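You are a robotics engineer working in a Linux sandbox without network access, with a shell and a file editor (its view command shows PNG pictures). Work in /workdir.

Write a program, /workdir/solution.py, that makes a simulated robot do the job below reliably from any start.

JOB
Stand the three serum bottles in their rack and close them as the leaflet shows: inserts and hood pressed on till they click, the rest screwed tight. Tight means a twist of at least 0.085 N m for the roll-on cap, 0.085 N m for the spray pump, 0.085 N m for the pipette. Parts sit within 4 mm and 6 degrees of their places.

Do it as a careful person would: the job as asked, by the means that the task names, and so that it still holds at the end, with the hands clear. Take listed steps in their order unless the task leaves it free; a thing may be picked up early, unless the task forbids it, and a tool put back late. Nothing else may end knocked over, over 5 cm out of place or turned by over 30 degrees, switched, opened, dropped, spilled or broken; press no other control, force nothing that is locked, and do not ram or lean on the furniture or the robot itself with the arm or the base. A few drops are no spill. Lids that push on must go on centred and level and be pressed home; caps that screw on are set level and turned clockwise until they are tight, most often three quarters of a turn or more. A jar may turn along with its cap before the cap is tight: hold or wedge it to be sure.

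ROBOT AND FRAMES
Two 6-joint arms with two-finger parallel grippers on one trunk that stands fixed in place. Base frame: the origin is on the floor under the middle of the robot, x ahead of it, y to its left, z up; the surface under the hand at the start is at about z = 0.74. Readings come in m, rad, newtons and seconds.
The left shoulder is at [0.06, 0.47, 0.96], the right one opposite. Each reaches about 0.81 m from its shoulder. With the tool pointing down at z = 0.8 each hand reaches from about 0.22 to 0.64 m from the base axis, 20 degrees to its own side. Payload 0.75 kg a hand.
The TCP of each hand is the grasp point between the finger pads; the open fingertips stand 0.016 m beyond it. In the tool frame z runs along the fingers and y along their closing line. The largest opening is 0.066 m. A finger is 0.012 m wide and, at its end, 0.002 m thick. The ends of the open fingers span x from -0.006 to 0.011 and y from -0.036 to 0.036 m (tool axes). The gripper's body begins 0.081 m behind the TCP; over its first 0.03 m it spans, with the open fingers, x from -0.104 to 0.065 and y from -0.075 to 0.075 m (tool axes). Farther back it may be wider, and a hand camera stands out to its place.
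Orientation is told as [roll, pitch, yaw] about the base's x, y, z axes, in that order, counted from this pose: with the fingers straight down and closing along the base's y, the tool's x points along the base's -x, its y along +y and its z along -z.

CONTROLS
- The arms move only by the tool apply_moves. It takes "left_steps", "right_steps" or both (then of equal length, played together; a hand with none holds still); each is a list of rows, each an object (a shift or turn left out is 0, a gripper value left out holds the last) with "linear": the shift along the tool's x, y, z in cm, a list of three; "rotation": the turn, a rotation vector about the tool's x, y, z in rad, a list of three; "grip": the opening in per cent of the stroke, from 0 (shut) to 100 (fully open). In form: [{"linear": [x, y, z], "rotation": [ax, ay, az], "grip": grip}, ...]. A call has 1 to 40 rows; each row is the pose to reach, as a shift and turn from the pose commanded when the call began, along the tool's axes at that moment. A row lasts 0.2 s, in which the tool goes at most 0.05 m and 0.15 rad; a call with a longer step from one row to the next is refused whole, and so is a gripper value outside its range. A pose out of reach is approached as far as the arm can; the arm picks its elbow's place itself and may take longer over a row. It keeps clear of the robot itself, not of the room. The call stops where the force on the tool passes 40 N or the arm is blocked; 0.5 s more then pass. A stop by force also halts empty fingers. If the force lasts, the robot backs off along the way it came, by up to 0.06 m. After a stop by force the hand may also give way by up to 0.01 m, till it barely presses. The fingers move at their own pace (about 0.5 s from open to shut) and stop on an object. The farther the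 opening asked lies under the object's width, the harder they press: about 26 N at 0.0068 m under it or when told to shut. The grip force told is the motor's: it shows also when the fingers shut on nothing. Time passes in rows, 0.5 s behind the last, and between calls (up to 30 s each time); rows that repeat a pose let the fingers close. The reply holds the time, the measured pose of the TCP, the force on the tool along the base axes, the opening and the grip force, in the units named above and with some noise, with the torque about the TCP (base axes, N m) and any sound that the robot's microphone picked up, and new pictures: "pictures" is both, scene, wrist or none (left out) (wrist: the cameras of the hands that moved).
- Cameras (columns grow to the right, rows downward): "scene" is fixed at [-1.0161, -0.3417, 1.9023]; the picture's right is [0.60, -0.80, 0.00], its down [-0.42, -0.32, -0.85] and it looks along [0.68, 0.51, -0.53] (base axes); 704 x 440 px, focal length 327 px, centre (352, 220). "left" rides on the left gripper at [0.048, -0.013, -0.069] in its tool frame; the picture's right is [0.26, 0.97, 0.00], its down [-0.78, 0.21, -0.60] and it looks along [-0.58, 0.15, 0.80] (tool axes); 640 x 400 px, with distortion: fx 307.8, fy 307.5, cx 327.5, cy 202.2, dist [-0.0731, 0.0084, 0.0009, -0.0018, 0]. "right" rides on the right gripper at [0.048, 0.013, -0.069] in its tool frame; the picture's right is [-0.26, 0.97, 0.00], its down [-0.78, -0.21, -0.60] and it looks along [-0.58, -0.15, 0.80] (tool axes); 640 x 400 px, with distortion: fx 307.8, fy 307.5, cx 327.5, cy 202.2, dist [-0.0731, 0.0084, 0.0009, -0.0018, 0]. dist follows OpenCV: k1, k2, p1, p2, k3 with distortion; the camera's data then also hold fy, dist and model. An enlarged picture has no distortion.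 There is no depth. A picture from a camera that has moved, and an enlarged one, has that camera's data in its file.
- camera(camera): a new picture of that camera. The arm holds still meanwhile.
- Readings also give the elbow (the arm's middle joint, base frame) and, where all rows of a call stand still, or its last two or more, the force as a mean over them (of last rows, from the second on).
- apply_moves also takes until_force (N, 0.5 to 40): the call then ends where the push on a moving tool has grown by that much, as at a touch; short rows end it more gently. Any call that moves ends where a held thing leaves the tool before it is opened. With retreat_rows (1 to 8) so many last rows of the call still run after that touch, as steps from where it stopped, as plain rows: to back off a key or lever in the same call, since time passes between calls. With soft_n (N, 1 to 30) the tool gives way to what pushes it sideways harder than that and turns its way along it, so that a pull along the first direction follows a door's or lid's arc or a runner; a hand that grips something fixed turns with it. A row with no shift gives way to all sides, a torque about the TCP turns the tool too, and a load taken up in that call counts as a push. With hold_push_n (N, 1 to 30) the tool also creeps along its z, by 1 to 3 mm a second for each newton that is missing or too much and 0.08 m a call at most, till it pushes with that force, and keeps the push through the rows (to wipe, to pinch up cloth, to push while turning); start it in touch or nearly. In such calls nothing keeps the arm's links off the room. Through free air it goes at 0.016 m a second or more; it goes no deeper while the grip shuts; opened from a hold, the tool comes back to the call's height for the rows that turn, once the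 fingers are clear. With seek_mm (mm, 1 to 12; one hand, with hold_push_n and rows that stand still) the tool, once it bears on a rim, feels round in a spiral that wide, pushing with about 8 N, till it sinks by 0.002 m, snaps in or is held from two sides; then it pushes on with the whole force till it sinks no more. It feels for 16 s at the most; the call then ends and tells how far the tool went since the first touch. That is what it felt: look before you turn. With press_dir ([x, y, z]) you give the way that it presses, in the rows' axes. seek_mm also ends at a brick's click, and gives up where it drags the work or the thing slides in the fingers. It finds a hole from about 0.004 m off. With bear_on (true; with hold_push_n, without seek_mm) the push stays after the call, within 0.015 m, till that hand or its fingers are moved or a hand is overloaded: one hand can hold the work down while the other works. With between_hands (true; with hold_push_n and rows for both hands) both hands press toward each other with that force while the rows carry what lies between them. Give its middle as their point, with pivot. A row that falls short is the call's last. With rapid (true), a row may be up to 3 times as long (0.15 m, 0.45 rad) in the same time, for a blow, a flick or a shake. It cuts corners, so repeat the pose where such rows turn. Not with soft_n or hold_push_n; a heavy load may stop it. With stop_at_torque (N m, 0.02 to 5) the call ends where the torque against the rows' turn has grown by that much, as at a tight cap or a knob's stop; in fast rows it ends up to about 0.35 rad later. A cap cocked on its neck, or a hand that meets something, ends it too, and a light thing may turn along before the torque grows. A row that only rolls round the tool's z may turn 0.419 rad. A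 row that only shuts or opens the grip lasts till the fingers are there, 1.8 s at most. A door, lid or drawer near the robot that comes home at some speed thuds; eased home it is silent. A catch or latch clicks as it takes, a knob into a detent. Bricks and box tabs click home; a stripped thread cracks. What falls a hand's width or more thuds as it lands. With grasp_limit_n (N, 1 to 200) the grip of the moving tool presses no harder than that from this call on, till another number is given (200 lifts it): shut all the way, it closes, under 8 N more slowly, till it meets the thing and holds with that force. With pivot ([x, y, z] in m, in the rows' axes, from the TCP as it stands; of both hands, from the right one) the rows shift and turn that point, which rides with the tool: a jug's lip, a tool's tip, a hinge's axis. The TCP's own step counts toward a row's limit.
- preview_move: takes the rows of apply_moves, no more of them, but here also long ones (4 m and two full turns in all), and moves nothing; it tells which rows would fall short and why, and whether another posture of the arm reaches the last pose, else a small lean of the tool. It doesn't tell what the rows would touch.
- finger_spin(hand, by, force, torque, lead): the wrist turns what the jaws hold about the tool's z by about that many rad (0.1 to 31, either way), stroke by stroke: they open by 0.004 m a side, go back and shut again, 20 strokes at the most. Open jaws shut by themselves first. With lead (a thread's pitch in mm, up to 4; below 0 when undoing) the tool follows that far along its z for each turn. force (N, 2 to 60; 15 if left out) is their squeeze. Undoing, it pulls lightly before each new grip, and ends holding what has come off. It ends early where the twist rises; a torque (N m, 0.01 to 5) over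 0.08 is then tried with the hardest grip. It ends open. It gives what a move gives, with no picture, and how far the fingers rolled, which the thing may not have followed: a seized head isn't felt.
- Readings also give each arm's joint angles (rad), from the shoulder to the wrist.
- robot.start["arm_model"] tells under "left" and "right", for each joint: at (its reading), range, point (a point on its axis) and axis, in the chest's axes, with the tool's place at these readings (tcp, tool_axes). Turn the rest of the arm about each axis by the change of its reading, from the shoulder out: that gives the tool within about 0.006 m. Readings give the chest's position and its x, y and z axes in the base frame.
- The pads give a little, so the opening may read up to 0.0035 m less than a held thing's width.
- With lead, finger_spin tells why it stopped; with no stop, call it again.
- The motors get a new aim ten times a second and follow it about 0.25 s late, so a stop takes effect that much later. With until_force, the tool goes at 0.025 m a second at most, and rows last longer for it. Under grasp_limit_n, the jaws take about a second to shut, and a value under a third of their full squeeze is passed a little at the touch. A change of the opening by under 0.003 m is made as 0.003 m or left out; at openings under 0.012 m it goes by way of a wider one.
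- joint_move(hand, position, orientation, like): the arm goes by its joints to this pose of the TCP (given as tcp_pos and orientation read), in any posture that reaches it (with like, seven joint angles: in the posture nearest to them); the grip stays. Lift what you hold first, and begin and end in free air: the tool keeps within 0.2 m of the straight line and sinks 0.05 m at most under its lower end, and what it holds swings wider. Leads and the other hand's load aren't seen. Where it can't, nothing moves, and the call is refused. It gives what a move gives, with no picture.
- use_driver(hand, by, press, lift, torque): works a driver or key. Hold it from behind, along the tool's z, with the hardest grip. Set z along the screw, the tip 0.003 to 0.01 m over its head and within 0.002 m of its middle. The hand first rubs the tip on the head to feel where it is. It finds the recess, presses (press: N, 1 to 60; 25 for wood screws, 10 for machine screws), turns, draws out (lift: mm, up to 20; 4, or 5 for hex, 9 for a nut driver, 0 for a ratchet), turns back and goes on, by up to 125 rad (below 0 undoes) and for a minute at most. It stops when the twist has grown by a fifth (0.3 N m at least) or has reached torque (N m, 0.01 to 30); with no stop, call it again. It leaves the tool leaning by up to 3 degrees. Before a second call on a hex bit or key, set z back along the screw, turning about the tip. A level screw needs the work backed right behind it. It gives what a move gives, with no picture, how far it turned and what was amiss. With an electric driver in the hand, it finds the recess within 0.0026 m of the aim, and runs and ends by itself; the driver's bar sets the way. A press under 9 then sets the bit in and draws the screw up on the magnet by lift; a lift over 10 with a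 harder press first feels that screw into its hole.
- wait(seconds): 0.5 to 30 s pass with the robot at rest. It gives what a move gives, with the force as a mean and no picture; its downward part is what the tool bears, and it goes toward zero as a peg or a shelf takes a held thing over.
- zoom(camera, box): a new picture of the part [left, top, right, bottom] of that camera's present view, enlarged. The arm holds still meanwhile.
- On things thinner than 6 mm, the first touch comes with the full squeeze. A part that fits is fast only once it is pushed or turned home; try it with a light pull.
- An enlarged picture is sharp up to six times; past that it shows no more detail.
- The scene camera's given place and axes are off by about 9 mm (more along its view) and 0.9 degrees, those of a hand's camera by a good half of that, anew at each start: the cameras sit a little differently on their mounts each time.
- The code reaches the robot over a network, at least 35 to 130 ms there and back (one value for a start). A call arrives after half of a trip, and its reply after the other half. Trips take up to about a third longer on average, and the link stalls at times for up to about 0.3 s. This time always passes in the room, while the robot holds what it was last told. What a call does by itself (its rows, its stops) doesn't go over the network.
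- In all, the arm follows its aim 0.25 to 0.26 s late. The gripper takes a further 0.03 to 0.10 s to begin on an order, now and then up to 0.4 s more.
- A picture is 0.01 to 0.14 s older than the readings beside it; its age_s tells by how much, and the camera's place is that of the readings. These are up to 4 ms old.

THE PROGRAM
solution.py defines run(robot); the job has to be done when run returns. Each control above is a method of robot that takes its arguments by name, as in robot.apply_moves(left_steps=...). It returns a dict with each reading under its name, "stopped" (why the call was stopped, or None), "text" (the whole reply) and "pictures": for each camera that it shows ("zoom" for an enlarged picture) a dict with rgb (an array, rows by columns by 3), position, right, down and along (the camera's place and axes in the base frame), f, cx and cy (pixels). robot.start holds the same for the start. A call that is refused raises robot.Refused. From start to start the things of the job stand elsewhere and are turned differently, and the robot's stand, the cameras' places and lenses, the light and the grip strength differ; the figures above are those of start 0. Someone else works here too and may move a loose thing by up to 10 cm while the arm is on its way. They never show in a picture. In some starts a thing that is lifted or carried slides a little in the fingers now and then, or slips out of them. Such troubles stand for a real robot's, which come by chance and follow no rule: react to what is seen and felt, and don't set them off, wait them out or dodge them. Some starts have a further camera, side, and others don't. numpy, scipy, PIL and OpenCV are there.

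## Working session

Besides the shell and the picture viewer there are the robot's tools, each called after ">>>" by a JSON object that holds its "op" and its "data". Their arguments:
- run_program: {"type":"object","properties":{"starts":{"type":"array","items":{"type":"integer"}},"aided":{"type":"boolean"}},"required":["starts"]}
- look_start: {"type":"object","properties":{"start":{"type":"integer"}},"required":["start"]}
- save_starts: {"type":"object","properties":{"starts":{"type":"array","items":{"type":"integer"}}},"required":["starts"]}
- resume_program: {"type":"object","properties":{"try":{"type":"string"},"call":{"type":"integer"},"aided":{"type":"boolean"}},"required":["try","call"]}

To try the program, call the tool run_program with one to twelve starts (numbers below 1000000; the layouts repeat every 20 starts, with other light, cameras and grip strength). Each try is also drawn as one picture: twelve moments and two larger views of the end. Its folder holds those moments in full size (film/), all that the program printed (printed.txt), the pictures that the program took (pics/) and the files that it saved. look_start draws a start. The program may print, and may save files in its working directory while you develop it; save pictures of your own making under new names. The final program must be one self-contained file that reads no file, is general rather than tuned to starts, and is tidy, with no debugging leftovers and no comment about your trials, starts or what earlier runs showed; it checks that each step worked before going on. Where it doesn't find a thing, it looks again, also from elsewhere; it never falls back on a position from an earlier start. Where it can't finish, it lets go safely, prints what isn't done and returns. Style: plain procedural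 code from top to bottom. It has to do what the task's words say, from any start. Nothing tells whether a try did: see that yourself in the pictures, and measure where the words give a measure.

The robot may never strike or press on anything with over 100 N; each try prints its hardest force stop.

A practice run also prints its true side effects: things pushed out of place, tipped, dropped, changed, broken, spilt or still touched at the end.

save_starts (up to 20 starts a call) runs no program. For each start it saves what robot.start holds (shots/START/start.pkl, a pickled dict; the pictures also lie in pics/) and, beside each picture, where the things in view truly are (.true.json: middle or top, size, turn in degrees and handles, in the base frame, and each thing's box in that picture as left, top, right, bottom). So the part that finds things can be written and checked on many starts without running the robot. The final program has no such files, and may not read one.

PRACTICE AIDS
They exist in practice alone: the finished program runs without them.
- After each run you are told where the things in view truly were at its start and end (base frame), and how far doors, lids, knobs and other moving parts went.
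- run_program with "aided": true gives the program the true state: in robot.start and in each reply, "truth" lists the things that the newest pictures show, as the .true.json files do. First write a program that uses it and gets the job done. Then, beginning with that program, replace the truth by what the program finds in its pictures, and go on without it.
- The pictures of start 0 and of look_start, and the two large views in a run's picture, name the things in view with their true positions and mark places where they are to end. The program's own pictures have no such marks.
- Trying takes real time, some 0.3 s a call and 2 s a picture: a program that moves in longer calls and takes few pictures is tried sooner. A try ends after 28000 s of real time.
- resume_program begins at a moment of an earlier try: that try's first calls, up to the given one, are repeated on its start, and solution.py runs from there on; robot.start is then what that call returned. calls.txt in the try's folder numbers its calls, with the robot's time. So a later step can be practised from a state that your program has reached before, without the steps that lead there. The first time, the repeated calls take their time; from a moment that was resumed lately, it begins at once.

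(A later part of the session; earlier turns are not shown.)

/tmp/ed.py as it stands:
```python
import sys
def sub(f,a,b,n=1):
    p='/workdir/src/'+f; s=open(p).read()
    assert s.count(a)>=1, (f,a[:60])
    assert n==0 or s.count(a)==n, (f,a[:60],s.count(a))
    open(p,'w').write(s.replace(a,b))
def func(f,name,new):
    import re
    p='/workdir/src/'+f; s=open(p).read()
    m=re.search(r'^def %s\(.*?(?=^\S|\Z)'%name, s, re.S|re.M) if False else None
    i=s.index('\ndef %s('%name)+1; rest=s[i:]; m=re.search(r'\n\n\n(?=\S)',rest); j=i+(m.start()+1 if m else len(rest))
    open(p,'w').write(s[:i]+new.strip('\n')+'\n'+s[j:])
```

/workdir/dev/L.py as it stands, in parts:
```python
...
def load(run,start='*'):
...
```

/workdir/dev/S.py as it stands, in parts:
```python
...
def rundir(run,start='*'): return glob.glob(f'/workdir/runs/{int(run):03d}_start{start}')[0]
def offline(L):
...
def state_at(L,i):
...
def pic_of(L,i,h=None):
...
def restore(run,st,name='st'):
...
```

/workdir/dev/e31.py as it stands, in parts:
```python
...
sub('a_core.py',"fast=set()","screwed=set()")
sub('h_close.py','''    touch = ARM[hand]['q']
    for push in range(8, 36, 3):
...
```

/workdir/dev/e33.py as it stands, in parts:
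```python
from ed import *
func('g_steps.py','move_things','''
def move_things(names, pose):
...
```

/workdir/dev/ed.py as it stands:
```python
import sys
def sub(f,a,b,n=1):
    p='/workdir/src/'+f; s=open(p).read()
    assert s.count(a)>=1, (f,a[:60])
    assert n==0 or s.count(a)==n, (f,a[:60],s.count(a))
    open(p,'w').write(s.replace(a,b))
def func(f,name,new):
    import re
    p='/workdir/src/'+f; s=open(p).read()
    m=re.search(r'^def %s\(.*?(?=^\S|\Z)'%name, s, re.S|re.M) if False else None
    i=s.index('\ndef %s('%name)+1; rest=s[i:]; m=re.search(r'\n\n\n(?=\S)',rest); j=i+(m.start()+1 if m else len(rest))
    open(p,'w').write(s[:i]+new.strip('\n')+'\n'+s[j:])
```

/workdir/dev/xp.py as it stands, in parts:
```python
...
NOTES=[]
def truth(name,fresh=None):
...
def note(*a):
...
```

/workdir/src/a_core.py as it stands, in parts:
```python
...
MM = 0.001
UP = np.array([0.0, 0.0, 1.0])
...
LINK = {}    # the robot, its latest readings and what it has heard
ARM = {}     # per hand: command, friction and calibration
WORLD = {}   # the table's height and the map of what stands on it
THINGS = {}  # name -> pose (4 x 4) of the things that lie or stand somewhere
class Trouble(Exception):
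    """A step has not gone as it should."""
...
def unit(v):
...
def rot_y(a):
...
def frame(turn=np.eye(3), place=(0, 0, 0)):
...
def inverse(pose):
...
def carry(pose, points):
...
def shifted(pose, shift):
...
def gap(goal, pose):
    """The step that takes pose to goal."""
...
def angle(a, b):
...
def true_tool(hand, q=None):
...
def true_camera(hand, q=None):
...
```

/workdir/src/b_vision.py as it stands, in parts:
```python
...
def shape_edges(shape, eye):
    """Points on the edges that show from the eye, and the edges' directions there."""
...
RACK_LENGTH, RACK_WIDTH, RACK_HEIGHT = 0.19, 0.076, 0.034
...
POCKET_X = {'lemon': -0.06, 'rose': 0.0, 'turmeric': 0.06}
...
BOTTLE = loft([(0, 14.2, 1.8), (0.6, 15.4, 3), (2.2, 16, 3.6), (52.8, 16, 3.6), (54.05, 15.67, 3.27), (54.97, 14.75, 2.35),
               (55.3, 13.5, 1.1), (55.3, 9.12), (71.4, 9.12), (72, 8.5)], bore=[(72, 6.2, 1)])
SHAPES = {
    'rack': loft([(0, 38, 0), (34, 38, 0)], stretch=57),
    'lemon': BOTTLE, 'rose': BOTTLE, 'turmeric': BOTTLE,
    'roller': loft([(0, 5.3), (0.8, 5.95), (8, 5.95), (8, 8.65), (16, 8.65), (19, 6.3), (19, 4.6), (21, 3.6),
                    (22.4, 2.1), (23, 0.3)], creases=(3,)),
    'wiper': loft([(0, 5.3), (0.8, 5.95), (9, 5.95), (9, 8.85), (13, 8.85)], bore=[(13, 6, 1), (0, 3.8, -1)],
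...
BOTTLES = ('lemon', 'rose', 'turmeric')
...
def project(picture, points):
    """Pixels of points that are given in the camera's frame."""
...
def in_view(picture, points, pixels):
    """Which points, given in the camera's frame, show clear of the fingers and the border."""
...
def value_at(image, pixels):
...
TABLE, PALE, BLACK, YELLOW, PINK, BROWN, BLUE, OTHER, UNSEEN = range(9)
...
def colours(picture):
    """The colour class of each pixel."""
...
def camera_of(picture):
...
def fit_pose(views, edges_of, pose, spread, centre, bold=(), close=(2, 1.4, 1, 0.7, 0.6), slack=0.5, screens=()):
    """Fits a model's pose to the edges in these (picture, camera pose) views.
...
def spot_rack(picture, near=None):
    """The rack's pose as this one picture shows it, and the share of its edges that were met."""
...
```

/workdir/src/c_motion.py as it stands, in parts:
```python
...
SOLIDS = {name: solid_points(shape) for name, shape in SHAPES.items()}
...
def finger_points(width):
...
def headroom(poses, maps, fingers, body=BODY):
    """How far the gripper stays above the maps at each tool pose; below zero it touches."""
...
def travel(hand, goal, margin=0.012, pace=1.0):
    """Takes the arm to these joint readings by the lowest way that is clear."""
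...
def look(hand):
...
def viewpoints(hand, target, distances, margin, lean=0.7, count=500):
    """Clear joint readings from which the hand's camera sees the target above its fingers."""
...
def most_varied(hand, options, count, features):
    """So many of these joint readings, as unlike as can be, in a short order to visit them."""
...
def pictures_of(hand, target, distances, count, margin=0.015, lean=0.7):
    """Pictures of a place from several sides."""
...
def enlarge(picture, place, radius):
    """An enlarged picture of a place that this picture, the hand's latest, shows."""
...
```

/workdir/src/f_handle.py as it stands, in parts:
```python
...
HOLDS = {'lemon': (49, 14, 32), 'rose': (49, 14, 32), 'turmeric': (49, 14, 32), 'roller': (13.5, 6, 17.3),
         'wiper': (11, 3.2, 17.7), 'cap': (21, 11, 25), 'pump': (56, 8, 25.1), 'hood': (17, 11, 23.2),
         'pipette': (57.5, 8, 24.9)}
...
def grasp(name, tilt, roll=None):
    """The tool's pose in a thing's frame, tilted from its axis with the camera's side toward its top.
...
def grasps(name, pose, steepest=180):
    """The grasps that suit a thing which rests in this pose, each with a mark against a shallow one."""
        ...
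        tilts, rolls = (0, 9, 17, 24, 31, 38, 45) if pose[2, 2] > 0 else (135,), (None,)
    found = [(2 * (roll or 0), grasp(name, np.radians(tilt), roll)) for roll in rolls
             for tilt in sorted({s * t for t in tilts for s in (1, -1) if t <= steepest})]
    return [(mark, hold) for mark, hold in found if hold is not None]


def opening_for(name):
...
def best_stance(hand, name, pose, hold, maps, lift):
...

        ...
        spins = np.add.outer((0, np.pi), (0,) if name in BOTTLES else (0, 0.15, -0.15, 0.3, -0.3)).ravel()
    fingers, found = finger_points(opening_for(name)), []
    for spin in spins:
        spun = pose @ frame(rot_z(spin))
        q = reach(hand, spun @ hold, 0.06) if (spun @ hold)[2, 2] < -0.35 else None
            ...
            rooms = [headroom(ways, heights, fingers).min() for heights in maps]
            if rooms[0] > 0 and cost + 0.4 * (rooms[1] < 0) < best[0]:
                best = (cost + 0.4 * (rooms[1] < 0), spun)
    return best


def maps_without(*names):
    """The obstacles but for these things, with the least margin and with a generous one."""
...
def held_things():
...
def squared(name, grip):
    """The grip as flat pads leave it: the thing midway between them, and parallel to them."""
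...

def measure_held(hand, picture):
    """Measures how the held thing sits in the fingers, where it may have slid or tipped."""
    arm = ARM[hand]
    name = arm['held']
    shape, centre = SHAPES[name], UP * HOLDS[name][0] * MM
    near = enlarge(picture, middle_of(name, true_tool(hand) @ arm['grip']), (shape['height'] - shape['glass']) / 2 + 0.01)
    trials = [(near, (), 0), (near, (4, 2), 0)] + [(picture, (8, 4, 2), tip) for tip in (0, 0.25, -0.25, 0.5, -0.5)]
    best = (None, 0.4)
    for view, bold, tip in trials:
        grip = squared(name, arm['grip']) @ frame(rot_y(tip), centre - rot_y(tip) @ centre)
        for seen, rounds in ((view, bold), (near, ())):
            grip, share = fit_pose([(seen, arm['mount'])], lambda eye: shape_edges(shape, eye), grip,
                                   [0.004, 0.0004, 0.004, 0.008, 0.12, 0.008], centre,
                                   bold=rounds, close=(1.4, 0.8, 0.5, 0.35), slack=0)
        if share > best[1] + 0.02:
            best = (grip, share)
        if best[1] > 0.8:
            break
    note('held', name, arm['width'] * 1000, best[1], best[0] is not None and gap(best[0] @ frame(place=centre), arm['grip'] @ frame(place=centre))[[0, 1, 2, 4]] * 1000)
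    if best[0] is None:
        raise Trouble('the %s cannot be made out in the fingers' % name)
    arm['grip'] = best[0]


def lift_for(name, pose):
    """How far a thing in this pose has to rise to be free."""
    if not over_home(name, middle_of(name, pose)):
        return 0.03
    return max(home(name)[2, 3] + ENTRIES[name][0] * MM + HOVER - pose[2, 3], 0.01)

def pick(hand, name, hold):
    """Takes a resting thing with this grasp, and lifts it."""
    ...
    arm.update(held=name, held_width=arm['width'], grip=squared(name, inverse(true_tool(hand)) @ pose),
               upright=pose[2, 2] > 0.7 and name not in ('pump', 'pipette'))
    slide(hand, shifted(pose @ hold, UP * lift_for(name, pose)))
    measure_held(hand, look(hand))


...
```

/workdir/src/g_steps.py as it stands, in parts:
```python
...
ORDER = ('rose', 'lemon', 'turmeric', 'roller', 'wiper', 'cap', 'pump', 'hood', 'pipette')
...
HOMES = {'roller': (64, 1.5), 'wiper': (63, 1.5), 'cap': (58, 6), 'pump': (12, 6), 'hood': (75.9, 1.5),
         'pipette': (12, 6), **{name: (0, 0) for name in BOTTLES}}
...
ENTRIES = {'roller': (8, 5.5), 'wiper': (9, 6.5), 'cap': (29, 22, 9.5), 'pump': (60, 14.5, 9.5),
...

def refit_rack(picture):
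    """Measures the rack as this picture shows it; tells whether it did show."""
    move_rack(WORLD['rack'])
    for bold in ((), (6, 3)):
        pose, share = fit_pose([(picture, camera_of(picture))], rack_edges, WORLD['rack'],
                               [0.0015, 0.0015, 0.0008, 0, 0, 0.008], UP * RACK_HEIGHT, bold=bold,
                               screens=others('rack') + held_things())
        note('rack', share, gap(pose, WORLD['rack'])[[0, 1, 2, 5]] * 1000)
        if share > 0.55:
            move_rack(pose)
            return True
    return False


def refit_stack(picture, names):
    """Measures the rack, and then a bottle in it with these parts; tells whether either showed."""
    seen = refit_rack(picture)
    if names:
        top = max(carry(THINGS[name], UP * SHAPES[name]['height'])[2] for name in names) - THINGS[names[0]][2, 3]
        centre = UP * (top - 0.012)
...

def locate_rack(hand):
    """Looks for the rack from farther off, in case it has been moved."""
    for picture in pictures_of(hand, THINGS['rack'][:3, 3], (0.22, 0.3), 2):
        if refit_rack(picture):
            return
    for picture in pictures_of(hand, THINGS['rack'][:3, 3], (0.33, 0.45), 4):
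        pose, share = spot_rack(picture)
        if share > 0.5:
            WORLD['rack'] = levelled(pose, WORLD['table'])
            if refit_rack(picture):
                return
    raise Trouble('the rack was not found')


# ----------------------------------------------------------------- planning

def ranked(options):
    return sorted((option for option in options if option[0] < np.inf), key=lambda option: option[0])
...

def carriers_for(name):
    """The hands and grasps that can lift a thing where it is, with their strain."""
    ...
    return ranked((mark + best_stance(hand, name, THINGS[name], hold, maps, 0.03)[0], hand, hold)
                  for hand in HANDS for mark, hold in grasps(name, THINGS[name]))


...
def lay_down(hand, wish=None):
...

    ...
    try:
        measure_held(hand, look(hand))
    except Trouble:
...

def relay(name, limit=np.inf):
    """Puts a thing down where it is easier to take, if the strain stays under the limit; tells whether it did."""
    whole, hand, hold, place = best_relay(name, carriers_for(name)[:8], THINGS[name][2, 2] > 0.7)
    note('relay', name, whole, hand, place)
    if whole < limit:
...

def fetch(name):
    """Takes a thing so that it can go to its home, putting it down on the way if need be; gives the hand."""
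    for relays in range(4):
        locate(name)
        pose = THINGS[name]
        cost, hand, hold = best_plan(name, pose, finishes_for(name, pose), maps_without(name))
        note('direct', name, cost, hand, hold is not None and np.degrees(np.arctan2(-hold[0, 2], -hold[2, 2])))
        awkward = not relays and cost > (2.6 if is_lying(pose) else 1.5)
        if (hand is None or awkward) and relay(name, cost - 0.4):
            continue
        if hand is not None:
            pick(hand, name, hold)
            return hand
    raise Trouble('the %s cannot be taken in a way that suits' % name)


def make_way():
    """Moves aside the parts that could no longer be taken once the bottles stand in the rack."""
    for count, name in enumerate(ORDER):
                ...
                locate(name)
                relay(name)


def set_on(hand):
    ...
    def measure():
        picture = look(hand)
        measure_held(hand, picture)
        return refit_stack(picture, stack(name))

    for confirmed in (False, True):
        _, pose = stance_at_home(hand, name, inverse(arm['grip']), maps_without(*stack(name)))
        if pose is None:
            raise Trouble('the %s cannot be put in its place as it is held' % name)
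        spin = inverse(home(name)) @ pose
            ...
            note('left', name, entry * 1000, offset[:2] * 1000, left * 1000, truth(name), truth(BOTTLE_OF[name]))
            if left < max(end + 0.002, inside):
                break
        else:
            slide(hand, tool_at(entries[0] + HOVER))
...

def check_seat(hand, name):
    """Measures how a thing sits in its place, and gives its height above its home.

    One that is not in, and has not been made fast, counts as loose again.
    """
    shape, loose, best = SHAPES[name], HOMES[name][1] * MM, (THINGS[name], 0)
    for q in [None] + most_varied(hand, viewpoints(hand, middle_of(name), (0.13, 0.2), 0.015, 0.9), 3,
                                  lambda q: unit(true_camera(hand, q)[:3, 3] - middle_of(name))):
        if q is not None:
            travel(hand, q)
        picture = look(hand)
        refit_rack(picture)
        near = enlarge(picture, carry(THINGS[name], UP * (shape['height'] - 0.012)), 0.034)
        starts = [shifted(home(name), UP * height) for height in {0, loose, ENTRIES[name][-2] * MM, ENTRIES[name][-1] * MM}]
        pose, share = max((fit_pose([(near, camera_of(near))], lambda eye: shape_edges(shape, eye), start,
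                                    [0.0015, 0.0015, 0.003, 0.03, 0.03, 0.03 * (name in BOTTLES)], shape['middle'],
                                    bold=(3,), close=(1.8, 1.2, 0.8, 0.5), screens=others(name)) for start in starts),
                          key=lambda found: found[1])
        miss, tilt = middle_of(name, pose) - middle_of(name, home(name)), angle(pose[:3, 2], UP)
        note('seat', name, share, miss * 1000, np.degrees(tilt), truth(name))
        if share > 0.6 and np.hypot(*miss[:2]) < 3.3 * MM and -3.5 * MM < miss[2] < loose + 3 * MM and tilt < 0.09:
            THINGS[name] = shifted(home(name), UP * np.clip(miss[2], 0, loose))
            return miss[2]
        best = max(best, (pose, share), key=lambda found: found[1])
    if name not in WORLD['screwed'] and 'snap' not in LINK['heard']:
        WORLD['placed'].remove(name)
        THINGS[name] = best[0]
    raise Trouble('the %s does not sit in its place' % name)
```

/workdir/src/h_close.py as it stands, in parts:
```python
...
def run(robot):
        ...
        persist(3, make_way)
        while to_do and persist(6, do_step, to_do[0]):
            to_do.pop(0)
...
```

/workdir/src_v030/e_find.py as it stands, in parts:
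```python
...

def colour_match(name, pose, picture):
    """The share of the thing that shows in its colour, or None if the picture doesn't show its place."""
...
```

```bash
cd /workdir/dev; cat > e34.py <<'EOF'
from ed import *
func('g_steps.py','refit_rack','''
def refit_rack(picture):
    """Measures the rack as this picture shows it, also if it has been pushed a little; tells whether it did show."""
    move_rack(WORLD['rack'])
    (pose, share), (pushed, better) = (
        fit_pose([(picture, camera_of(picture))], rack_edges, WORLD['rack'], [spread, spread, 0.0008, 0, 0, 5 * spread],
                 UP * RACK_HEIGHT, bold=bold, screens=others('rack') + held_things())
        for spread, bold in ((0.0015, ()), (0.01, (14, 7, 3))))
    pockets = np.outer(list(POCKET_X.values()), [1, 0, 0])
    moved = np.linalg.norm(carry(pushed, pockets) - carry(WORLD['rack'], pockets), axis=1).max() > 3 * MM
    note('rack', share, gap(pose, WORLD['rack'])[[0, 1, 2, 5]] * 1000, better, moved)
    if better > max(share + (0.2 if moved else 0.08), 0.55):
        pose, share = pushed, better
        if moved:
            WORLD['rack'] = levelled(pose, WORLD['table'])
    if share > 0.5:
        move_rack(pose)
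    return share > 0.5
''')
func('g_steps.py','locate_rack','''
def locate_rack(hand):
    """Looks for the rack from farther off, in case it has been moved."""
    for picture in pictures_of(hand, WORLD['rack'][:3, 3], (0.22, 0.3), 3):
        if refit_rack(picture):
            return
    known = WORLD['rack']
    for picture in pictures_of(hand, known[:3, 3], (0.33, 0.45), 5):
        pose, share = spot_rack(picture)
        if share > 0.45:
            WORLD['rack'] = levelled(pose, WORLD['table'])
            if refit_rack(picture):
                return
    WORLD['rack'] = known
    move_rack(known)
    raise Trouble('the rack was not found')
''')
func('e_find.py','colour_match','''
def colour_match(name, pose, picture, sunk=0):
    """The share of the thing, above the height sunk, that shows in its colour; None if the picture doesn't show its place."""
    points = SOLIDS[name][SOLIDS[name][:, 2] > max(SHAPES[name]['glass'], sunk)][::3]
    points = carry(inverse(camera_of(picture)) @ pose, 0.8 * points + 0.2 * points.mean(axis=0))
    pixels = project(picture, points)
    shows = in_view(picture, points, pixels)
    if shows.mean() < 0.75:
        return None
    labels = value_at(colours(picture), pixels[shows])
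    own = np.mean(labels == HUE_OF[name])
    return own + min(own, np.mean(labels == PALE)) * (name in BOTTLES)
''')
func('g_steps.py','check_seat','''
def check_seat(hand, name):
    """Measures from two sides how a thing sits in its place, and gives its height above its home.

    One that is not in, and has not been made fast, counts as loose again.
    """
    shape, loose = SHAPES[name], HOMES[name][1] * MM
    sunk = 0.03 if name in BOTTLES else BOTTLE['height'] - HOMES[name][0] * MM
    target = carry(THINGS[name], UP * (shape['height'] - 0.012))
    heights, best = [], (THINGS[name], 0)
    for q in [None] + most_varied(hand, viewpoints(hand, target, (0.13, 0.2), 0.015, 0.9), 4,
                                  lambda q: unit(true_camera(hand, q)[:3, 3] - target)):
        if q is not None:
            travel(hand, q)
        picture = look(hand)
        refit_rack(picture)
        near = enlarge(picture, target, 0.034)
        starts = [shifted(home(name), UP * height) for height in {0, loose, ENTRIES[name][-2] * MM, ENTRIES[name][-1] * MM}]
        pose, share = max((fit_pose([(near, camera_of(near))], lambda eye: shape_edges(shape, eye), start,
                                    [0.0015, 0.0015, 0.003, 0.03, 0.03, 0.03 * (name in BOTTLES)], shape['middle'],
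                                    bold=(3,), close=(1.8, 1.2, 0.8, 0.5), screens=others(name)) for start in starts),
                          key=lambda found: found[1])
        miss, tilt = middle_of(name, pose) - middle_of(name, home(name)), angle(pose[:3, 2], UP)
        match = colour_match(name, pose, picture, sunk) or 0
        note('seat', name, share, match, miss * 1000, np.degrees(tilt), truth(name))
        if share > 0.65 and match > 0.25:
            best = max(best, (pose, share), key=lambda found: found[1])
            if np.hypot(*miss[:2]) < 3.3 * MM and -3.5 * MM < miss[2] < loose + 3 * MM and tilt < 0.09:
                heights.append(miss[2])
        if len(heights) == 2:
            THINGS[name] = shifted(home(name), UP * np.clip(np.mean(heights), 0, loose))
            return np.mean(heights)
    if name not in WORLD['screwed'] and 'snap' not in LINK['heard']:
        WORLD['placed'].remove(name)
        THINGS[name] = best[0]
    locate_rack(hand)
    raise Trouble('the %s does not sit in its place' % name)
''')
func('f_handle.py','measure_held','''
def measure_held(hand, picture):
    """Measures how the held thing sits in the fingers, where it may have slid or tipped."""
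    arm, back = ARM[hand], inverse(camera_of(picture) @ inverse(ARM[hand]['mount']))
    name = arm['held']
    shape, centre = SHAPES[name], UP * HOLDS[name][0] * MM
    near = enlarge(picture, middle_of(name, true_tool(hand) @ arm['grip']), (shape['height'] - shape['glass']) / 2 + 0.01)
    screens = [(other, back @ place) for other, place in others()]
    down = -back[:3, 2] * [1, 0, 1]
    slides = [0, 0.007 * down, 0.014 * down, 0.021 * down, -0.007 * down] + [
        np.cross(down, [0, aside, 0]) for aside in (0.007, -0.007)]
    trials = [(near, (), 0, 0), (near, (4, 2), 0, 0)] + [
        (picture, (7, 4, 2), slid, tip) for tip in (0, 0.25, -0.25, 0.5, -0.5) for slid in slides]
    best = (None, 0.45)
    for view, bold, slid, tip in trials:
        grip = shifted(squared(name, arm['grip']), slid) @ frame(rot_y(tip), centre - rot_y(tip) @ centre)
        for seen, rounds in ((view, bold), (near, ())):
            grip, share = fit_pose([(seen, arm['mount'])], lambda eye: shape_edges(shape, eye), grip,
                                   [0.004, 0.0004, 0.004, 0.008, 0.12, 0.008], centre,
                                   bold=rounds, close=(1.4, 0.8, 0.5, 0.35), slack=0, screens=screens)
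        if share > best[1] + (0.02 if view is near else 0.08):
            best = (grip, share)
        if best[1] > 0.8:
            break
    note('held', name, arm['width'] * 1000, best[1], best[0] is not None and gap(best[0] @ frame(place=centre), arm['grip'] @ frame(place=centre))[[0, 1, 2, 4]] * 1000)
    if best[0] is None:
        raise Trouble('the %s cannot be made out in the fingers' % name)
    arm['grip'] = best[0]
''')
sub('f_handle.py',"""    arm, back = ARM[hand], inverse(camera_of(picture) @ inverse(ARM[hand]['mount']))
""","""    arm, back = ARM[hand], inverse(true_tool(hand))
""")
sub('f_handle.py',"""               upright=pose[2, 2] > 0.7 and name not in ('pump', 'pipette'))
""","""               hold=hold, upright=name in BOTTLES or pose[2, 2] > 0.7 and name not in ('pump', 'pipette'))
""")
sub('f_handle.py',"""    found = [(2 * (roll or 0), grasp(name, np.radians(tilt), roll)) for roll in rolls
""","""    found = [(2 * (roll or 0) + 0.25 * (60 < abs(tilt) <= steepest < 90), grasp(name, np.radians(tilt), roll)) for roll in rolls
""")
sub('f_handle.py',"""            if rooms[0] > 0 and cost + 0.4 * (rooms[1] < 0) < best[0]:
                best = (cost + 0.4 * (rooms[1] < 0), spun)
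""","""            cost += 0.4 * (rooms[1] < 0) + 2 * (headroom([tool], maps[0], sight, sight)[0] < -0.006)
            if rooms[0] > 0 and cost < best[0]:
                best = (cost, spun)
""")
sub('f_handle.py',"""    fingers, found = finger_points(opening_for(name)), []
""","""    fingers, found = finger_points(opening_for(name)), []
    sight = np.linspace(ARM[hand]['mount'][:3, 3], [(0.022, y, -0.012) for y in (-0.008, 0.008)], 10).reshape(-1, 3)
""")
sub('g_steps.py',"""def relay(name, limit=np.inf):
    \"\"\"Puts a thing down where it is easier to take, if the strain stays under the limit; tells whether it did.\"\"\"
    whole, hand, hold, place = best_relay(name, carriers_for(name)[:8], THINGS[name][2, 2] > 0.7)
""","""def relay(name, upright, limit=np.inf):
    \"\"\"Puts a thing down where it is easier to take, if the strain stays under the limit; tells whether it did.\"\"\"
    whole, hand, hold, place = best_relay(name, carriers_for(name, 65 if upright else 180)[:8], upright)
""")
sub('g_steps.py',"def carriers_for(name):","def carriers_for(name, steepest=180):")
sub('g_steps.py',"for mark, hold in grasps(name, THINGS[name]))","for mark, hold in grasps(name, THINGS[name], steepest))")
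sub('g_steps.py',"                relay(name)\n","                relay(name, THINGS[name][2, 2] > 0.7)\n")
func('g_steps.py','fetch','''
def fetch(name):
    """Takes a thing so that it can go to its home, putting it down on the way if need be; gives the hand."""
    for relays in range(5):
        locate(name)
        pose = THINGS[name]
        if name in BOTTLES and is_lying(pose) and relay(name, True):
            continue
        cost, hand, hold = best_plan(name, pose, finishes_for(name, pose), maps_without(name))
        note('direct', name, cost, hand, hold is not None and np.degrees(np.arctan2(-hold[0, 2], -hold[2, 2])))
        awkward = cost > (2.6 if is_lying(pose) else 1.5) + 1.3 * relays
        if awkward and relay(name, pose[2, 2] > 0.7, cost - 0.4):
            continue
        if hand is not None:
            pick(hand, name, hold)
            return hand
    raise Trouble('the %s cannot be taken in a way that suits' % name)
''')
sub('g_steps.py',"""        measure_held(hand, picture)
        return refit_stack(picture, stack(name))
""","""        measure_held(hand, picture)
        change = arm['hold'] @ arm['grip']
        centre = UP * HOLDS[name][0] * MM
        if np.linalg.norm(carry(change, centre) - centre) > 8 * MM or angle(change[:3, 2], UP) > 0.33:
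            raise Trouble('the %s has slid too far in the fingers' % name)
        return refit_stack(picture, stack(name))
""")
sub('g_steps.py',"""            if left < max(end + 0.002, inside):
                break
""","""            if inside / 2 < left < inside and not end and name in BOTTLES:
                measure_held(hand, look(hand))
                left = (true_tool(hand) @ arm['grip'])[2, 3] - home(name)[2, 3]
            if left < max(end + 0.002, inside):
                break
""")
sub('h_close.py',"persist(6, do_step","persist(8, do_step")
EOF
PYTHONPATH=. python3 e34.py
cat > h9.py <<'EOF'
exec(open('/workdir/dev/S.py').read())
import sys,time
LINK['loud']=False
for rs in sys.argv[1:]:
    run,st=map(int,rs.split(':')); L=load(run,st); offline(L); out=[]
    for l in open(rundir(run,st)+'/notes.txt'):
        w=l.split()
        if w[1]=='seat':
            i=int(w[0][1:]); j=i
            if run==32 and i>520: break
            while not (L[j][0]=='apply_moves' and L[j][3]['pictures']): j-=1
            state_at(L,i); WORLD.update(L[i][4]['small']); P=pic_of(L,j); name=w[2]
            miss=np.array(eval(w[4]))*MM; pose=shifted(home(name),miss)
            sunk=0.03 if name in BOTTLES else BOTTLE['height']-HOMES[name][0]*MM
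            m=colour_match(name,pose,P,sunk); out.append('%s:%s'%(name[:3],'--' if m is None else '%.2f'%m))
    print(rs,' '.join(out))
EOF
python3 h9.py 31:40 31:41 31:42 31:45 31:46 31:47 32:44 32:48 32:49 32:50 32:51 32:52 32:53 32:55 32:56
```

```text
31:40 ros:1.00 lem:1.00 tur:0.95 rol:1.00 wip:1.00 cap:0.85 cap:1.00 pum:1.00 pum:0.96 hoo:1.00
31:41 ros:1.00 lem:1.00 tur:0.97 rol:1.00 wip:1.00 cap:1.00 cap:1.00 pum:1.00 pum:1.00 hoo:1.00
31:42 ros:0.99 lem:1.00 tur:0.87 rol:1.00 wip:1.00 cap:0.99 cap:1.00 pum:1.00 pum:1.00 hoo:1.00 pip:1.00 pip:0.97
31:45 ros:0.99 lem:0.93 tur:0.91 rol:1.00 wip:0.94 cap:1.00 cap:1.00 pum:0.98 pum:1.00 hoo:1.00 pip:0.93 pip:0.91
31:46 ros:1.00 lem:0.99 tur:0.93 rol:1.00 wip:1.00 cap:1.00 cap:1.00 pum:1.00 pum:1.00 hoo:1.00 pip:0.98 pip:0.99
31:47 ros:1.00 lem:0.97 tur:0.93 rol:1.00 wip:1.00 cap:0.98 cap:1.00 pum:1.00 pum:0.97 pum:0.99 pum:0.99
32:44 ros:1.00 lem:0.97 tur:0.90 rol:1.00 wip:0.94
32:48 ros:1.00 lem:1.00 tur:0.89 rol:0.97 wip:0.88
32:49 ros:1.00 lem:0.99 tur:0.87 rol:1.00 wip:0.94
32:50 ros:1.00 lem:0.99 tur:0.93 rol:1.00 wip:0.94
32:51 ros:1.00 lem:0.99 tur:0.89 rol:1.00
32:52 ros:1.00 lem:1.00 tur:0.91 rol:1.00 wip:0.94 cap:1.00
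32:53 ros:0.99 lem:0.05 tur:0.91 rol:0.32 rol:0.50 rol:0.53 rol:0.87 rol:0.00
32:55 ros:1.00 lem:0.99 tur:0.88 rol:0.97
32:56 ros:1.00 lem:0.98 tur:0.93 rol:1.00 wip:1.00
```

```bash
cd /workdir/dev; sed -i 's/if share > 0.65 and match > 0.25:/if share > 0.65 and match > 0.6:/' ../src/g_steps.py; cat > h10.py <<'EOF'
exec(open('/workdir/dev/S.py').read())
import sys,time
for rs in sys.argv[1:]:
    run,st=map(int,rs.split(':')); L=load(run,st); offline(L); out=[]; n=0
    for l in open(rundir(run,st)+'/notes.txt'):
        w=l.split()
        if w[1]=='held':
            i=int(w[0][1:]); j=i-1
            if run==32 and i>520: break
            state_at(L,i); WORLD.update(L[i][4]['small']); P=pic_of(L,j); Z=pic_of(L,i,P['hand'])
            enlarge=lambda *a: Z
            h=P['hand']; t=time.time()
            try: measure_held(h,P)
            except Trouble as e: out.append('%s FAIL'%w[0]); continue
            new=NOTES[-1].split(); n+=1
            a,b=np.array(eval(w[5])),np.array(eval(new[5]))
            if np.abs(a-b)[:3].max()>0.6 or abs(a[3]-b[3])>20 or float(new[4])<0.8 : out.append('%s %s %s%s > %s%s %.0fs'%(w[0],w[2],w[4],w[5],new[4],new[5],time.time()-t))
    print(rs,n,'\n   '.join(out))
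EOF
python3 h10.py 32:54 32:53 31:42 31:45 31:46 32:44 32:49 32:55 2>&1 | cut -c1-130
```

```text
32:54 26 #165 rose 0.66[0.1,-0.2,6.0,16.1] > 0.90[7.9,0.0,17.6,-35.5] 0s
   #168 rose 0.70[-0.8,-0.2,-1.2,-43.6] > 0.93[7.5,0.0,13.1,-15.0] 0s
   #171 rose 0.67[0.2,0.1,1.6,53.8] > 0.88[8.5,0.5,12.7,29.1] 0s
   #186 rose 0.68[1.4,0.7,-3.7,-54.3] > 0.89[6.7,0.3,7.3,-44.1] 0s
32:53 19 #280 lemon 0.68[1.1,-0.1,-1.1,17.5] > 0.99[-0.1,-0.2,0.0,-12.9] 0s
   #288 lemon 0.73[5.6,-0.2,-0.4,251.5] > 1.00[-1.4,0.0,1.3,-23.6] 0s
   #298 FAIL
31:42 39 #216 lemon 0.91[0.2,0.1,-0.6,4.8] > 0.93[-0.3,-0.2,0.1,13.8] 0s
   #271 turmeric 0.87[-2.0,-0.4,6.5,25.7] > 0.91[0.3,0.3,4.1,-16.2] 0s
   #635 pump 0.77[-0.7,-0.3,0.0,-24.7] > 0.78[-0.7,-0.3,0.1,-24.8] 1s
   #682 pump 0.93[0.0,0.1,-0.1,-1.0] > 0.93[-0.3,-0.2,1.0,7.2] 0s
   #704 pump 0.61[0.3,0.2,-0.3,23.2] > 0.95[-0.4,-0.5,1.3,-0.5] 0s
31:45 46 #180 rose 0.83[-0.9,-0.2,0.8,5.0] > 0.88[-0.2,-0.1,0.6,17.0] 0s
   #188 rose 0.88[0.9,0.1,-0.6,-0.8] > 0.89[0.5,0.0,0.1,16.8] 0s
   #284 turmeric 0.92[0.3,-0.1,-1.1,-12.8] > 0.91[-0.6,-0.2,0.2,-3.0] 0s
   #368 roller 0.95[-0.7,-0.2,0.5,-30.7] > 1.00[-0.7,-0.2,0.9,26.7] 0s
   #740 pump 0.90[-0.0,-0.0,0.1,-6.2] > 0.90[0.3,0.0,-0.1,25.3] 0s
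   #764 pump 0.62[-0.2,-0.1,-0.2,-53.3] > 0.86[-0.0,-0.1,-0.2,-26.1] 0s
   #955 pipette 0.97[1.3,0.6,-4.5,97.8] > 1.00[0.5,0.1,-1.0,13.9] 0s
   #958 pipette 0.97[-0.0,0.2,0.0,0.4] > 0.98[-0.7,-0.5,3.4,-82.9] 0s
   #1005 pipette 0.95[-0.2,-0.1,0.4,-10.5] > 0.94[0.1,0.0,-0.2,7.7] 0s
31:46 40 #286 lemon 0.95[0.1,-0.2,-0.2,-8.9] > 0.96[0.7,-0.1,-1.4,-15.6] 0s
   #292 lemon 0.95[0.4,0.1,-0.9,-4.6] > 0.96[0.0,-0.0,-0.1,-0.4] 0s
   #489 wiper 0.94[-0.9,0.1,2.2,222.3] > 0.97[-1.6,-0.1,3.7,222.5] 0s
   #493 wiper 0.90[-1.4,-0.4,3.1,13.6] > 0.97[-0.9,-0.2,1.9,2.6] 0s
32:44 26 #232 lemon 0.94[-0.2,0.0,-0.7,-15.5] > 0.97[-0.8,-0.1,0.3,-10.2] 0s
   #238 lemon 0.95[0.1,-0.0,-0.0,0.0] > 0.95[-0.6,-0.3,1.0,6.2] 0s
   #354 roller 1.00[-1.4,-0.0,1.0,2.8] > 0.86[-0.8,0.2,-0.1,-190.4] 0s
   #358 roller 0.96[0.4,0.2,-0.6,3.8] > 1.00[0.5,0.1,-0.6,-29.7] 0s
32:49 24 
32:55 27 
```

```bash
cd /workdir/dev; cat > e35.py <<'EOF'
from ed import *
sub('f_handle.py',"""    slides = [0, 0.007 * down, 0.014 * down, 0.021 * down, -0.007 * down] + [
        np.cross(down, [0, aside, 0]) for aside in (0.007, -0.007)]
    trials = [(near, (), 0, 0), (near, (4, 2), 0, 0)] + [
        (picture, (7, 4, 2), slid, tip) for tip in (0, 0.25, -0.25, 0.5, -0.5) for slid in slides]
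    best = (None, 0.45)
    for view, bold, slid, tip in trials:
""","""    slides = [down * along * MM for along in (7, 14, 21, -7)] + [np.cross(down, [0, aside * MM, 0]) for aside in (7, -7)]
    trials = [(near, (), 0, 0, 0.93)] + [(near, (4, 2), 0, tip, 0.93) for tip in (0, 0.2, -0.2)] + [
        (picture, (7, 4, 2), slid, tip, 0.8) for tip in (0, 0.25, -0.25, 0.5, -0.5) for slid in [0] + slides]
    best = (None, 0.42)
    for view, bold, slid, tip, enough in trials:
        if best[1] > enough:
            break
""")
sub('f_handle.py',"""        if share > best[1] + (0.02 if view is near else 0.08):
            best = (grip, share)
        if best[1] > 0.8:
            break
""","""        if share > best[1] + (0.04 if view is near else 0.08):
            best = (grip, share)
""")
EOF
PYTHONPATH=. python3 e35.py; python3 h10.py 32:54 32:44 32:51 31:45 31:47 32:48 32:50 2>&1 | cut -c1-130; cat p1.py | head -30
```

```text
32:54 26 #165 rose 0.66[0.1,-0.2,6.0,16.1] > 0.93[7.6,-0.2,19.3,-1.4] 0s
   #168 rose 0.70[-0.8,-0.2,-1.2,-43.6] > 0.86[8.0,0.4,12.3,-22.9] 0s
   #171 rose 0.67[0.2,0.1,1.6,53.8] > 0.88[8.5,0.5,12.7,28.9] 0s
   #186 rose 0.68[1.4,0.7,-3.7,-54.3] > 0.87[6.7,0.3,7.4,-42.5] 0s
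   #203 rose 0.90[3.8,-0.2,3.8,-110.7] > 0.87[3.0,-0.7,5.2,-100.4] 0s
32:44 26 #232 lemon 0.94[-0.2,0.0,-0.7,-15.5] > 0.97[-0.8,-0.1,0.3,-10.2] 0s
   #238 lemon 0.95[0.1,-0.0,-0.0,0.0] > 0.95[-0.6,-0.3,1.0,6.2] 0s
   #358 roller 0.96[0.4,0.2,-0.6,3.8] > 1.00[0.5,0.1,-0.6,-29.7] 0s
32:51 25 #248 turmeric 0.81[0.6,-0.0,-0.5,-35.6] > 0.84[-1.0,-0.2,-0.4,-281.1] 0s
31:45 46 #180 rose 0.83[-0.9,-0.2,0.8,5.0] > 0.88[-0.2,-0.1,0.6,17.0] 0s
   #188 rose 0.88[0.9,0.1,-0.6,-0.8] > 0.89[0.5,0.0,0.1,16.8] 0s
   #284 turmeric 0.92[0.3,-0.1,-1.1,-12.8] > 0.91[-0.6,-0.2,0.2,-3.0] 0s
   #368 roller 0.95[-0.7,-0.2,0.5,-30.7] > 1.00[-0.7,-0.2,0.9,26.7] 0s
   #740 pump 0.90[-0.0,-0.0,0.1,-6.2] > 0.90[0.3,0.0,-0.1,25.3] 0s
   #764 pump 0.62[-0.2,-0.1,-0.2,-53.3] > 0.91[-0.5,-0.4,1.6,-4.4] 0s
   #955 pipette 0.97[1.3,0.6,-4.5,97.8] > 1.00[0.5,0.1,-1.0,13.9] 0s
   #958 pipette 0.97[-0.0,0.2,0.0,0.4] > 0.98[-0.7,-0.5,3.4,-82.9] 0s
   #1005 pipette 0.95[-0.2,-0.1,0.4,-10.5] > 0.94[0.1,0.0,-0.2,7.7] 0s
31:47 56 #202 rose 0.82[-0.1,-0.1,0.1,0.8] > 0.80[1.1,0.7,-1.7,-77.6] 0s
   #215 rose 0.92[0.7,0.3,-1.3,-66.9] > 0.82[1.2,0.7,-1.9,-87.9] 0s
   #227 rose 0.84[-0.3,-0.2,0.3,30.4] > 0.82[-0.9,-0.4,1.2,73.3] 0s
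   #237 rose 0.87[-0.2,-0.4,0.1,0.7] > 0.84[-0.5,-0.3,0.8,42.2] 0s
   #246 rose 0.89[-0.0,-0.0,0.0,-0.5] > 0.85[-0.5,0.2,0.8,45.4] 0s
   #256 rose 0.91[-0.0,0.1,-0.0,0.9] > 0.88[-0.2,0.2,0.6,39.3] 0s
   #265 rose 0.90[0.0,0.1,-0.0,-0.4] > 0.86[0.2,0.4,0.2,25.4] 0s
   #272 rose 0.91[-0.0,-0.0,0.0,3.8] > 0.89[0.2,0.3,0.2,27.5] 0s
   #290 rose 0.90[-0.0,0.1,-0.1,-1.4] > 0.86[0.1,0.3,0.0,19.8] 0s
   #298 rose 0.84[0.4,-0.1,-0.6,-29.2] > 0.84[0.4,0.4,-0.1,12.9] 0s
   #305 rose 0.84[-0.4,-0.2,0.5,23.1] > 0.78[0.2,0.6,-0.1,7.1] 2s
   #315 rose 0.88[-0.0,0.1,0.0,6.8] > 0.85[0.1,0.5,0.2,28.9] 0s
   #326 rose 0.89[-0.0,-0.1,0.1,1.1] > 0.89[0.2,0.3,0.2,23.4] 0s
   #1089 pump 0.65[-1.3,0.2,0.6,73.4] > 0.99[-0.5,-0.1,0.2,-0.4] 0s
   #1092 pump 0.59[0.5,0.4,-1.4,49.8] > 0.99[0.6,-0.3,-0.7,-13.0] 0s
   #1096 pump 0.63[-0.7,-0.4,1.2,44.0] > 0.99[0.1,-0.7,0.7,-63.3] 0s
   #1116 pump 0.67[0.0,0.0,-0.1,1.7] > 1.00[0.8,-0.2,-0.7,-107.9] 0s
   #1132 pump 0.69[-0.0,-0.0,-0.1,40.2] > 1.00[1.1,-0.1,-1.1,-121.9] 0s
   #1151 pump 0.55[-1.5,-0.1,-0.4,222.3] > 0.69[-0.4,-0.3,-3.0,127.2] 1s
32:48 21 
32:50 24 
from S import *
import sys
tl=lambda g: None if g is None else round(np.degrees(np.arctan2(-g[0,2],-g[2,2])))
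for st in map(int,sys.argv[1:]):
  if st<20: L=load(8,st); offline(L); load_state('sv%d.pkl'%st)
  else: restore(17,st,'st2')
  update_map([]); t=time.time(); out=[]
  car=lambda n: ranked((m+best_stance(side, n, THINGS[n], way, maps, 0.03)[0], side, way) for maps in [maps_without(n)] for side in HANDS for m,way in grasps(n, THINGS[n]))
  early={n:len(car(n)) for n in HUE_OF}
  for n in BOTTLES+('roller','wiper','cap','pump','hood','pipette'):
    pose=THINGS[n]; maps=maps_without(n)
    f=finishes_for(n,THINGS[n]); c,h,hold=best_plan(n,THINGS[n],f,maps); WORLD['upright'][n]=pose[2,2]>.7
    s='%s:%d/%.1f%s%s'%(n[:4],len(f),c,(h or ' ')[0],tl(hold) or '')
    if c>(2.4 if is_lying(pose) else 1.2):
        carriers=car(n); whole, carrier, way, place = best_relay(n, carriers[:8])
        s+='(R%d,%d %.1f)'%(early[n],len(carriers),whole)+'!!!'*int(min(whole,c)==np.inf)
    out.append(s)
    THINGS[n]=home(n); WORLD['placed'].append(n)
  print(st,*out,round(time.time()-t))
```

```bash
cd /workdir/dev; cat > e36.py <<'EOF'
from ed import *
sub('f_handle.py',"""    best = (None, 0.42)
    for view, bold, slid, tip, enough in trials:
        if best[1] > enough:
            break
""","""    best = (None, 0.42)
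    for view, bold, slid, tip, enough in trials:
        if best[1] > enough:
            break
""")
sub('f_handle.py',"""        if share > best[1] + (0.04 if view is near else 0.08):
            best = (grip, share)
""","""        change = gap(grip @ frame(place=centre), arm['grip'] @ frame(place=centre))
        merit = share - 4 * np.linalg.norm(change[:3]) - 0.35 * np.linalg.norm(change[3:])
        if merit > best[1] + 0.02:
            best = (grip, merit)
""")
sub('f_handle.py',"0, 0, 0.93)] + [(near, (4, 2), 0, tip, 0.93)","0, 0, 0.92)] + [(near, (4, 2), 0, tip, 0.92)")
sub('f_handle.py',"slid, tip, 0.8) for tip","slid, tip, 0.77) for tip")
EOF
PYTHONPATH=. python3 e36.py; python3 h10.py 32:54 32:44 32:51 31:41 31:40 31:46 32:52 32:56 2>&1 | cut -c1-130; sed -n '/^def measure_held/,/^def lift_for/p' ../src/f_handle.py
```

```text
32:54 26 #165 rose 0.66[0.1,-0.2,6.0,16.1] > 0.84[7.6,-0.2,19.3,-1.4] 0s
   #168 rose 0.70[-0.8,-0.2,-1.2,-43.6] > 0.80[8.0,0.4,12.3,-22.9] 0s
   #171 rose 0.67[0.2,0.1,1.6,53.8] > 0.81[8.5,0.5,12.7,28.9] 0s
   #186 rose 0.68[1.4,0.7,-3.7,-54.3] > 0.81[6.7,0.3,7.4,-42.5] 0s
32:44 26 #232 lemon 0.94[-0.2,0.0,-0.7,-15.5] > 0.96[-0.8,-0.1,0.3,-10.2] 0s
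   #238 lemon 0.95[0.1,-0.0,-0.0,0.0] > 0.94[-0.6,-0.3,1.0,6.2] 0s
   #358 roller 0.96[0.4,0.2,-0.6,3.8] > 0.99[0.5,0.1,-0.6,-29.7] 0s
32:51 25 #248 turmeric 0.81[0.6,-0.0,-0.5,-35.6] > 0.78[0.5,-0.0,-0.4,-34.1] 0s
31:41 39 #1208 pipette 0.99[1.1,0.4,-3.7,84.5] > 0.90[0.5,0.0,-0.9,12.3] 0s
31:40 35 #162 rose 0.89[0.1,-0.0,-0.3,-14.2] > 0.92[-0.3,-0.2,1.4,20.1] 0s
   #441 wiper 0.97[-0.7,-0.1,2.0,238.1] > 0.99[0.5,0.0,2.1,2.9] 0s
   #445 wiper 0.90[-1.0,-0.4,2.4,15.9] > 0.94[-0.1,0.2,0.2,2.1] 0s
   #960 pipette 1.00[1.3,0.9,-3.8,70.9] > 0.99[0.6,0.1,-1.1,13.1] 0s
31:46 40 #286 lemon 0.95[0.1,-0.2,-0.2,-8.9] > 0.94[0.7,-0.1,-1.4,-15.6] 0s
   #292 lemon 0.95[0.4,0.1,-0.9,-4.6] > 0.95[0.0,-0.0,-0.1,-0.4] 0s
   #429 roller 0.87[-0.2,0.1,0.6,26.5] > 0.92[0.8,0.1,-2.1,-19.9] 0s
   #489 wiper 0.94[-0.9,0.1,2.2,222.3] > 0.94[0.4,0.0,2.3,-14.1] 0s
   #493 wiper 0.90[-1.4,-0.4,3.1,13.6] > 0.96[-0.9,-0.2,1.9,2.6] 0s
32:52 24 #291 turmeric 0.90[0.6,-0.1,-1.0,-17.8] > 0.92[0.5,-0.0,-1.6,-17.6] 0s
   #297 turmeric 0.88[-0.6,-0.2,0.3,15.7] > 0.92[0.4,0.2,-1.2,-6.3] 0s
32:56 21 
def measure_held(hand, picture):
    """Measures how the held thing sits in the fingers, where it may have slid or tipped."""
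    arm, back = ARM[hand], inverse(true_tool(hand))
    name = arm['held']
    shape, centre = SHAPES[name], UP * HOLDS[name][0] * MM
    near = enlarge(picture, middle_of(name, true_tool(hand) @ arm['grip']), (shape['height'] - shape['glass']) / 2 + 0.01)
    screens = [(other, back @ place) for other, place in others()]
    down = -back[:3, 2] * [1, 0, 1]
    slides = [down * along * MM for along in (7, 14, 21, -7)] + [np.cross(down, [0, aside * MM, 0]) for aside in (7, -7)]
    trials = [(near, (), 0, 0, 0.92)] + [(near, (4, 2), 0, tip, 0.92) for tip in (0, 0.2, -0.2)] + [
        (picture, (7, 4, 2), slid, tip, 0.77) for tip in (0, 0.25, -0.25, 0.5, -0.5) for slid in [0] + slides]
    best = (None, 0.42)
    for view, bold, slid, tip, enough in trials:
        if best[1] > enough:
            break
        grip = shifted(squared(name, arm['grip']), slid) @ frame(rot_y(tip), centre - rot_y(tip) @ centre)
        for seen, rounds in ((view, bold), (near, ())):
            grip, share = fit_pose([(seen, arm['mount'])], lambda eye: shape_edges(shape, eye), grip,
                                   [0.004, 0.0004, 0.004, 0.008, 0.12, 0.008], centre,
                                   bold=rounds, close=(1.4, 0.8, 0.5, 0.35), slack=0, screens=screens)
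        change = gap(grip @ frame(place=centre), arm['grip'] @ frame(place=centre))
        merit = share - 4 * np.linalg.norm(change[:3]) - 0.35 * np.linalg.norm(change[3:])
        if merit > best[1] + 0.02:
            best = (grip, merit)
    note('held', name, arm['width'] * 1000, best[1], best[0] is not None and gap(best[0] @ frame(place=centre), arm['grip'] @ frame(place=centre))[[0, 1, 2, 4]] * 1000)
    if best[0] is None:
        raise Trouble('the %s cannot be made out in the fingers' % name)
    arm['grip'] = best[0]


def lift_for(name, pose):
```

```bash
cd /workdir/dev; cat > p1.py <<'EOF'
exec(open('/workdir/dev/S.py').read())
import sys,time
tl=lambda g: '' if g is None else round(np.degrees(np.arctan2(-g[0,2],-g[2,2])))
for rs in sys.argv[1:]:
  run,st=map(int,rs.split(':')); restore(run,st,'st_rose'); WORLD.setdefault('rack',THINGS['rack']); t=time.time(); out=[]
  for n in ORDER:
    if n not in THINGS: out.append(n+':??'); THINGS[n]=home(n); WORLD['placed'].append(n); continue
    s=n[:3]
    for relays in range(3):
        pose=THINGS[n]; c,h,hold=best_plan(n,pose,finishes_for(n,pose),maps_without(n))
        s+=':%.1f%s%s'%(c,(h or ' ')[0],tl(hold))
        if c>(2.6 if is_lying(pose) else 1.5)+1.3*relays:
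            up=pose[2,2]>0.7; whole,_,_,place=best_relay(n,carriers_for(n,65 if up else 180)[:8],up)
            if whole<c-0.4: THINGS[n]=place; continue
        break
    out.append(s+'!!!'*int(c>3.5))
    THINGS[n]=home(n); WORLD['placed'].append(n)
  print(st,*out,round(time.time()-t),flush=True)
EOF
nproc; (python3 p1.py 31:40 31:41 31:42 31:45 31:46 31:47 32:44 32:48 > /tmp/a.txt 2>&1 &  python3 p1.py 32:49 32:50 32:51 32:52 32:53 32:54 32:55 32:56 > /tmp/b.txt 2>&1; wait); cat /tmp/a.txt /tmp/b.txt
```

```text
2
40 ros:0.6r-9 lem:inf :1.7r-17 tur:1.8r-31 rol:2.8r-45 wip:0.4r-9 cap:3.9r-55!!! pum:3.2r65:2.2r-45 hoo:0.7r-9 pip:inf :2.6r50 20
41 rose:?? lem:0.9r-17 tur:inf :1.6l-24 rol:2.4r-45 wip:1.5l-31 cap:2.7r60 pum:2.9r-45 hoo:1.2r-24 pip:inf :2.4l55 11
42 ros:1.5r-24 lem:1.1r-17 tur:0.2r0 rol:2.2r60 wip:0.1r0 cap:2.5r65 pum:inf :2.2r-45 hoo:0.2r0 pip:2.5r55 5
45 ros:2.7r-45:0.2r0 lem:1.1r17 tur:0.2r0 rol:2.8r65 wip:0.1r0 cap:2.7r-45 pum:3.6r-50:2.2r-45 hoo:0.4r-9 pip:inf :2.1r-50 19
46 ros:0.3r0 lem:3.1r-45:0.2r0 tur:1.2l-17 rol:3.7r65:2.4r-45 wip:0.8r-9 cap:3.5r-65:2.2r-45 pum:2.4r-45 hoo:0.3r0 pip:3.3r65:2.1r-45 15
47 ros:0.2r0 lem:0.8r-9 tur:2.4r-38 rol:inf :2.4r-45 wip:0.2r0 cap:2.5r-45 pum:2.8r60 hoo:1.3r-31 pip:inf :2.4r-45 14
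44 ros:0.4r-9 lem:2.1r38:0.3r0 tur:0.2r0 rol:2.7r45:2.0r60 wip:0.0r0 cap:3.7r60:2.1r-45 pum:4.6r65:2.4r45 hoo:2.0r31 pip:2.7r-65 27
48 ros:2.4r38:0.1r0 lem:0.2r0 tur:1.4r-24 rol:inf :2.4r55 wip:0.3r0 cap:3.4r55:2.2r45 pum:2.2r-55 hoo:0.6r-17 pip:2.8r65 16
49 ros:1.0r-17 lem:0.1r0 tur:0.7r-9 rol:inf :2.4r55 wip:0.3r-9 cap:inf :2.1r60 pum:3.3r65:2.1r-45 hoo:0.0r0 pip:2.8r-50 17
50 rose:?? lem:0.3r0 tur:1.0r-17 rol:2.7r55 wip:0.0r0 cap:inf :2.1r-45 pum:2.5r-60 hoo:0.1r0 pip:inf :2.2r-50 14
51 ros:0.7r-9 lem:0.2r0 tur:0.3r0 rol:2.9r60 wip:0.1r0 cap:2.6r60 pum:inf :2.5r-45 hoo:0.1r0 pip:2.4r60 10
52 ros:0.7r-9 lem:1.8r-31:0.6r-9 tur:1.4r-17 rol:2.2r-50 wip:1.0r17 cap:2.5r60 pum:3.3r65:2.3r-45 hoo:1.3r-31 pip:2.5r-45 7
53 ros:1.6r-24 lem:0.2r0 tur:0.3r0 rol:3.4l-65:2.1r-45 wip:0.0r0 cap:inf :2.2r-45 pum:inf :2.2r-45 hoo:0.5r0 pip:2.6r60 19
54 ros:2.9r-38 lem:inf !!! tur:inf :1.4r-24 rol:inf :2.1r-45 wip:0.7r-17 cap:4.0r-55:2.4r-45 pum:2.5r-45 hood:?? pip:4.6r65:2.4r-55 17
55 ros:0.2r0 lem:0.9r-9 tur:2.2r-31:0.4r0 rol:2.6l60 wip:0.1r0 cap:inf :2.3r-55 pum:3.0r-65:2.2r-45 hoo:0.1r0 pip:4.3r65:2.2r-50 19
56 rose:?? lem:0.2r0 tur:2.0r-31 rol:2.9r60 wip:0.1r0 cap:inf :2.2r-50 pum:4.0r65:2.3r-45 hoo:0.7r-17 pip:3.9r-65:2.2r-45 20
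```

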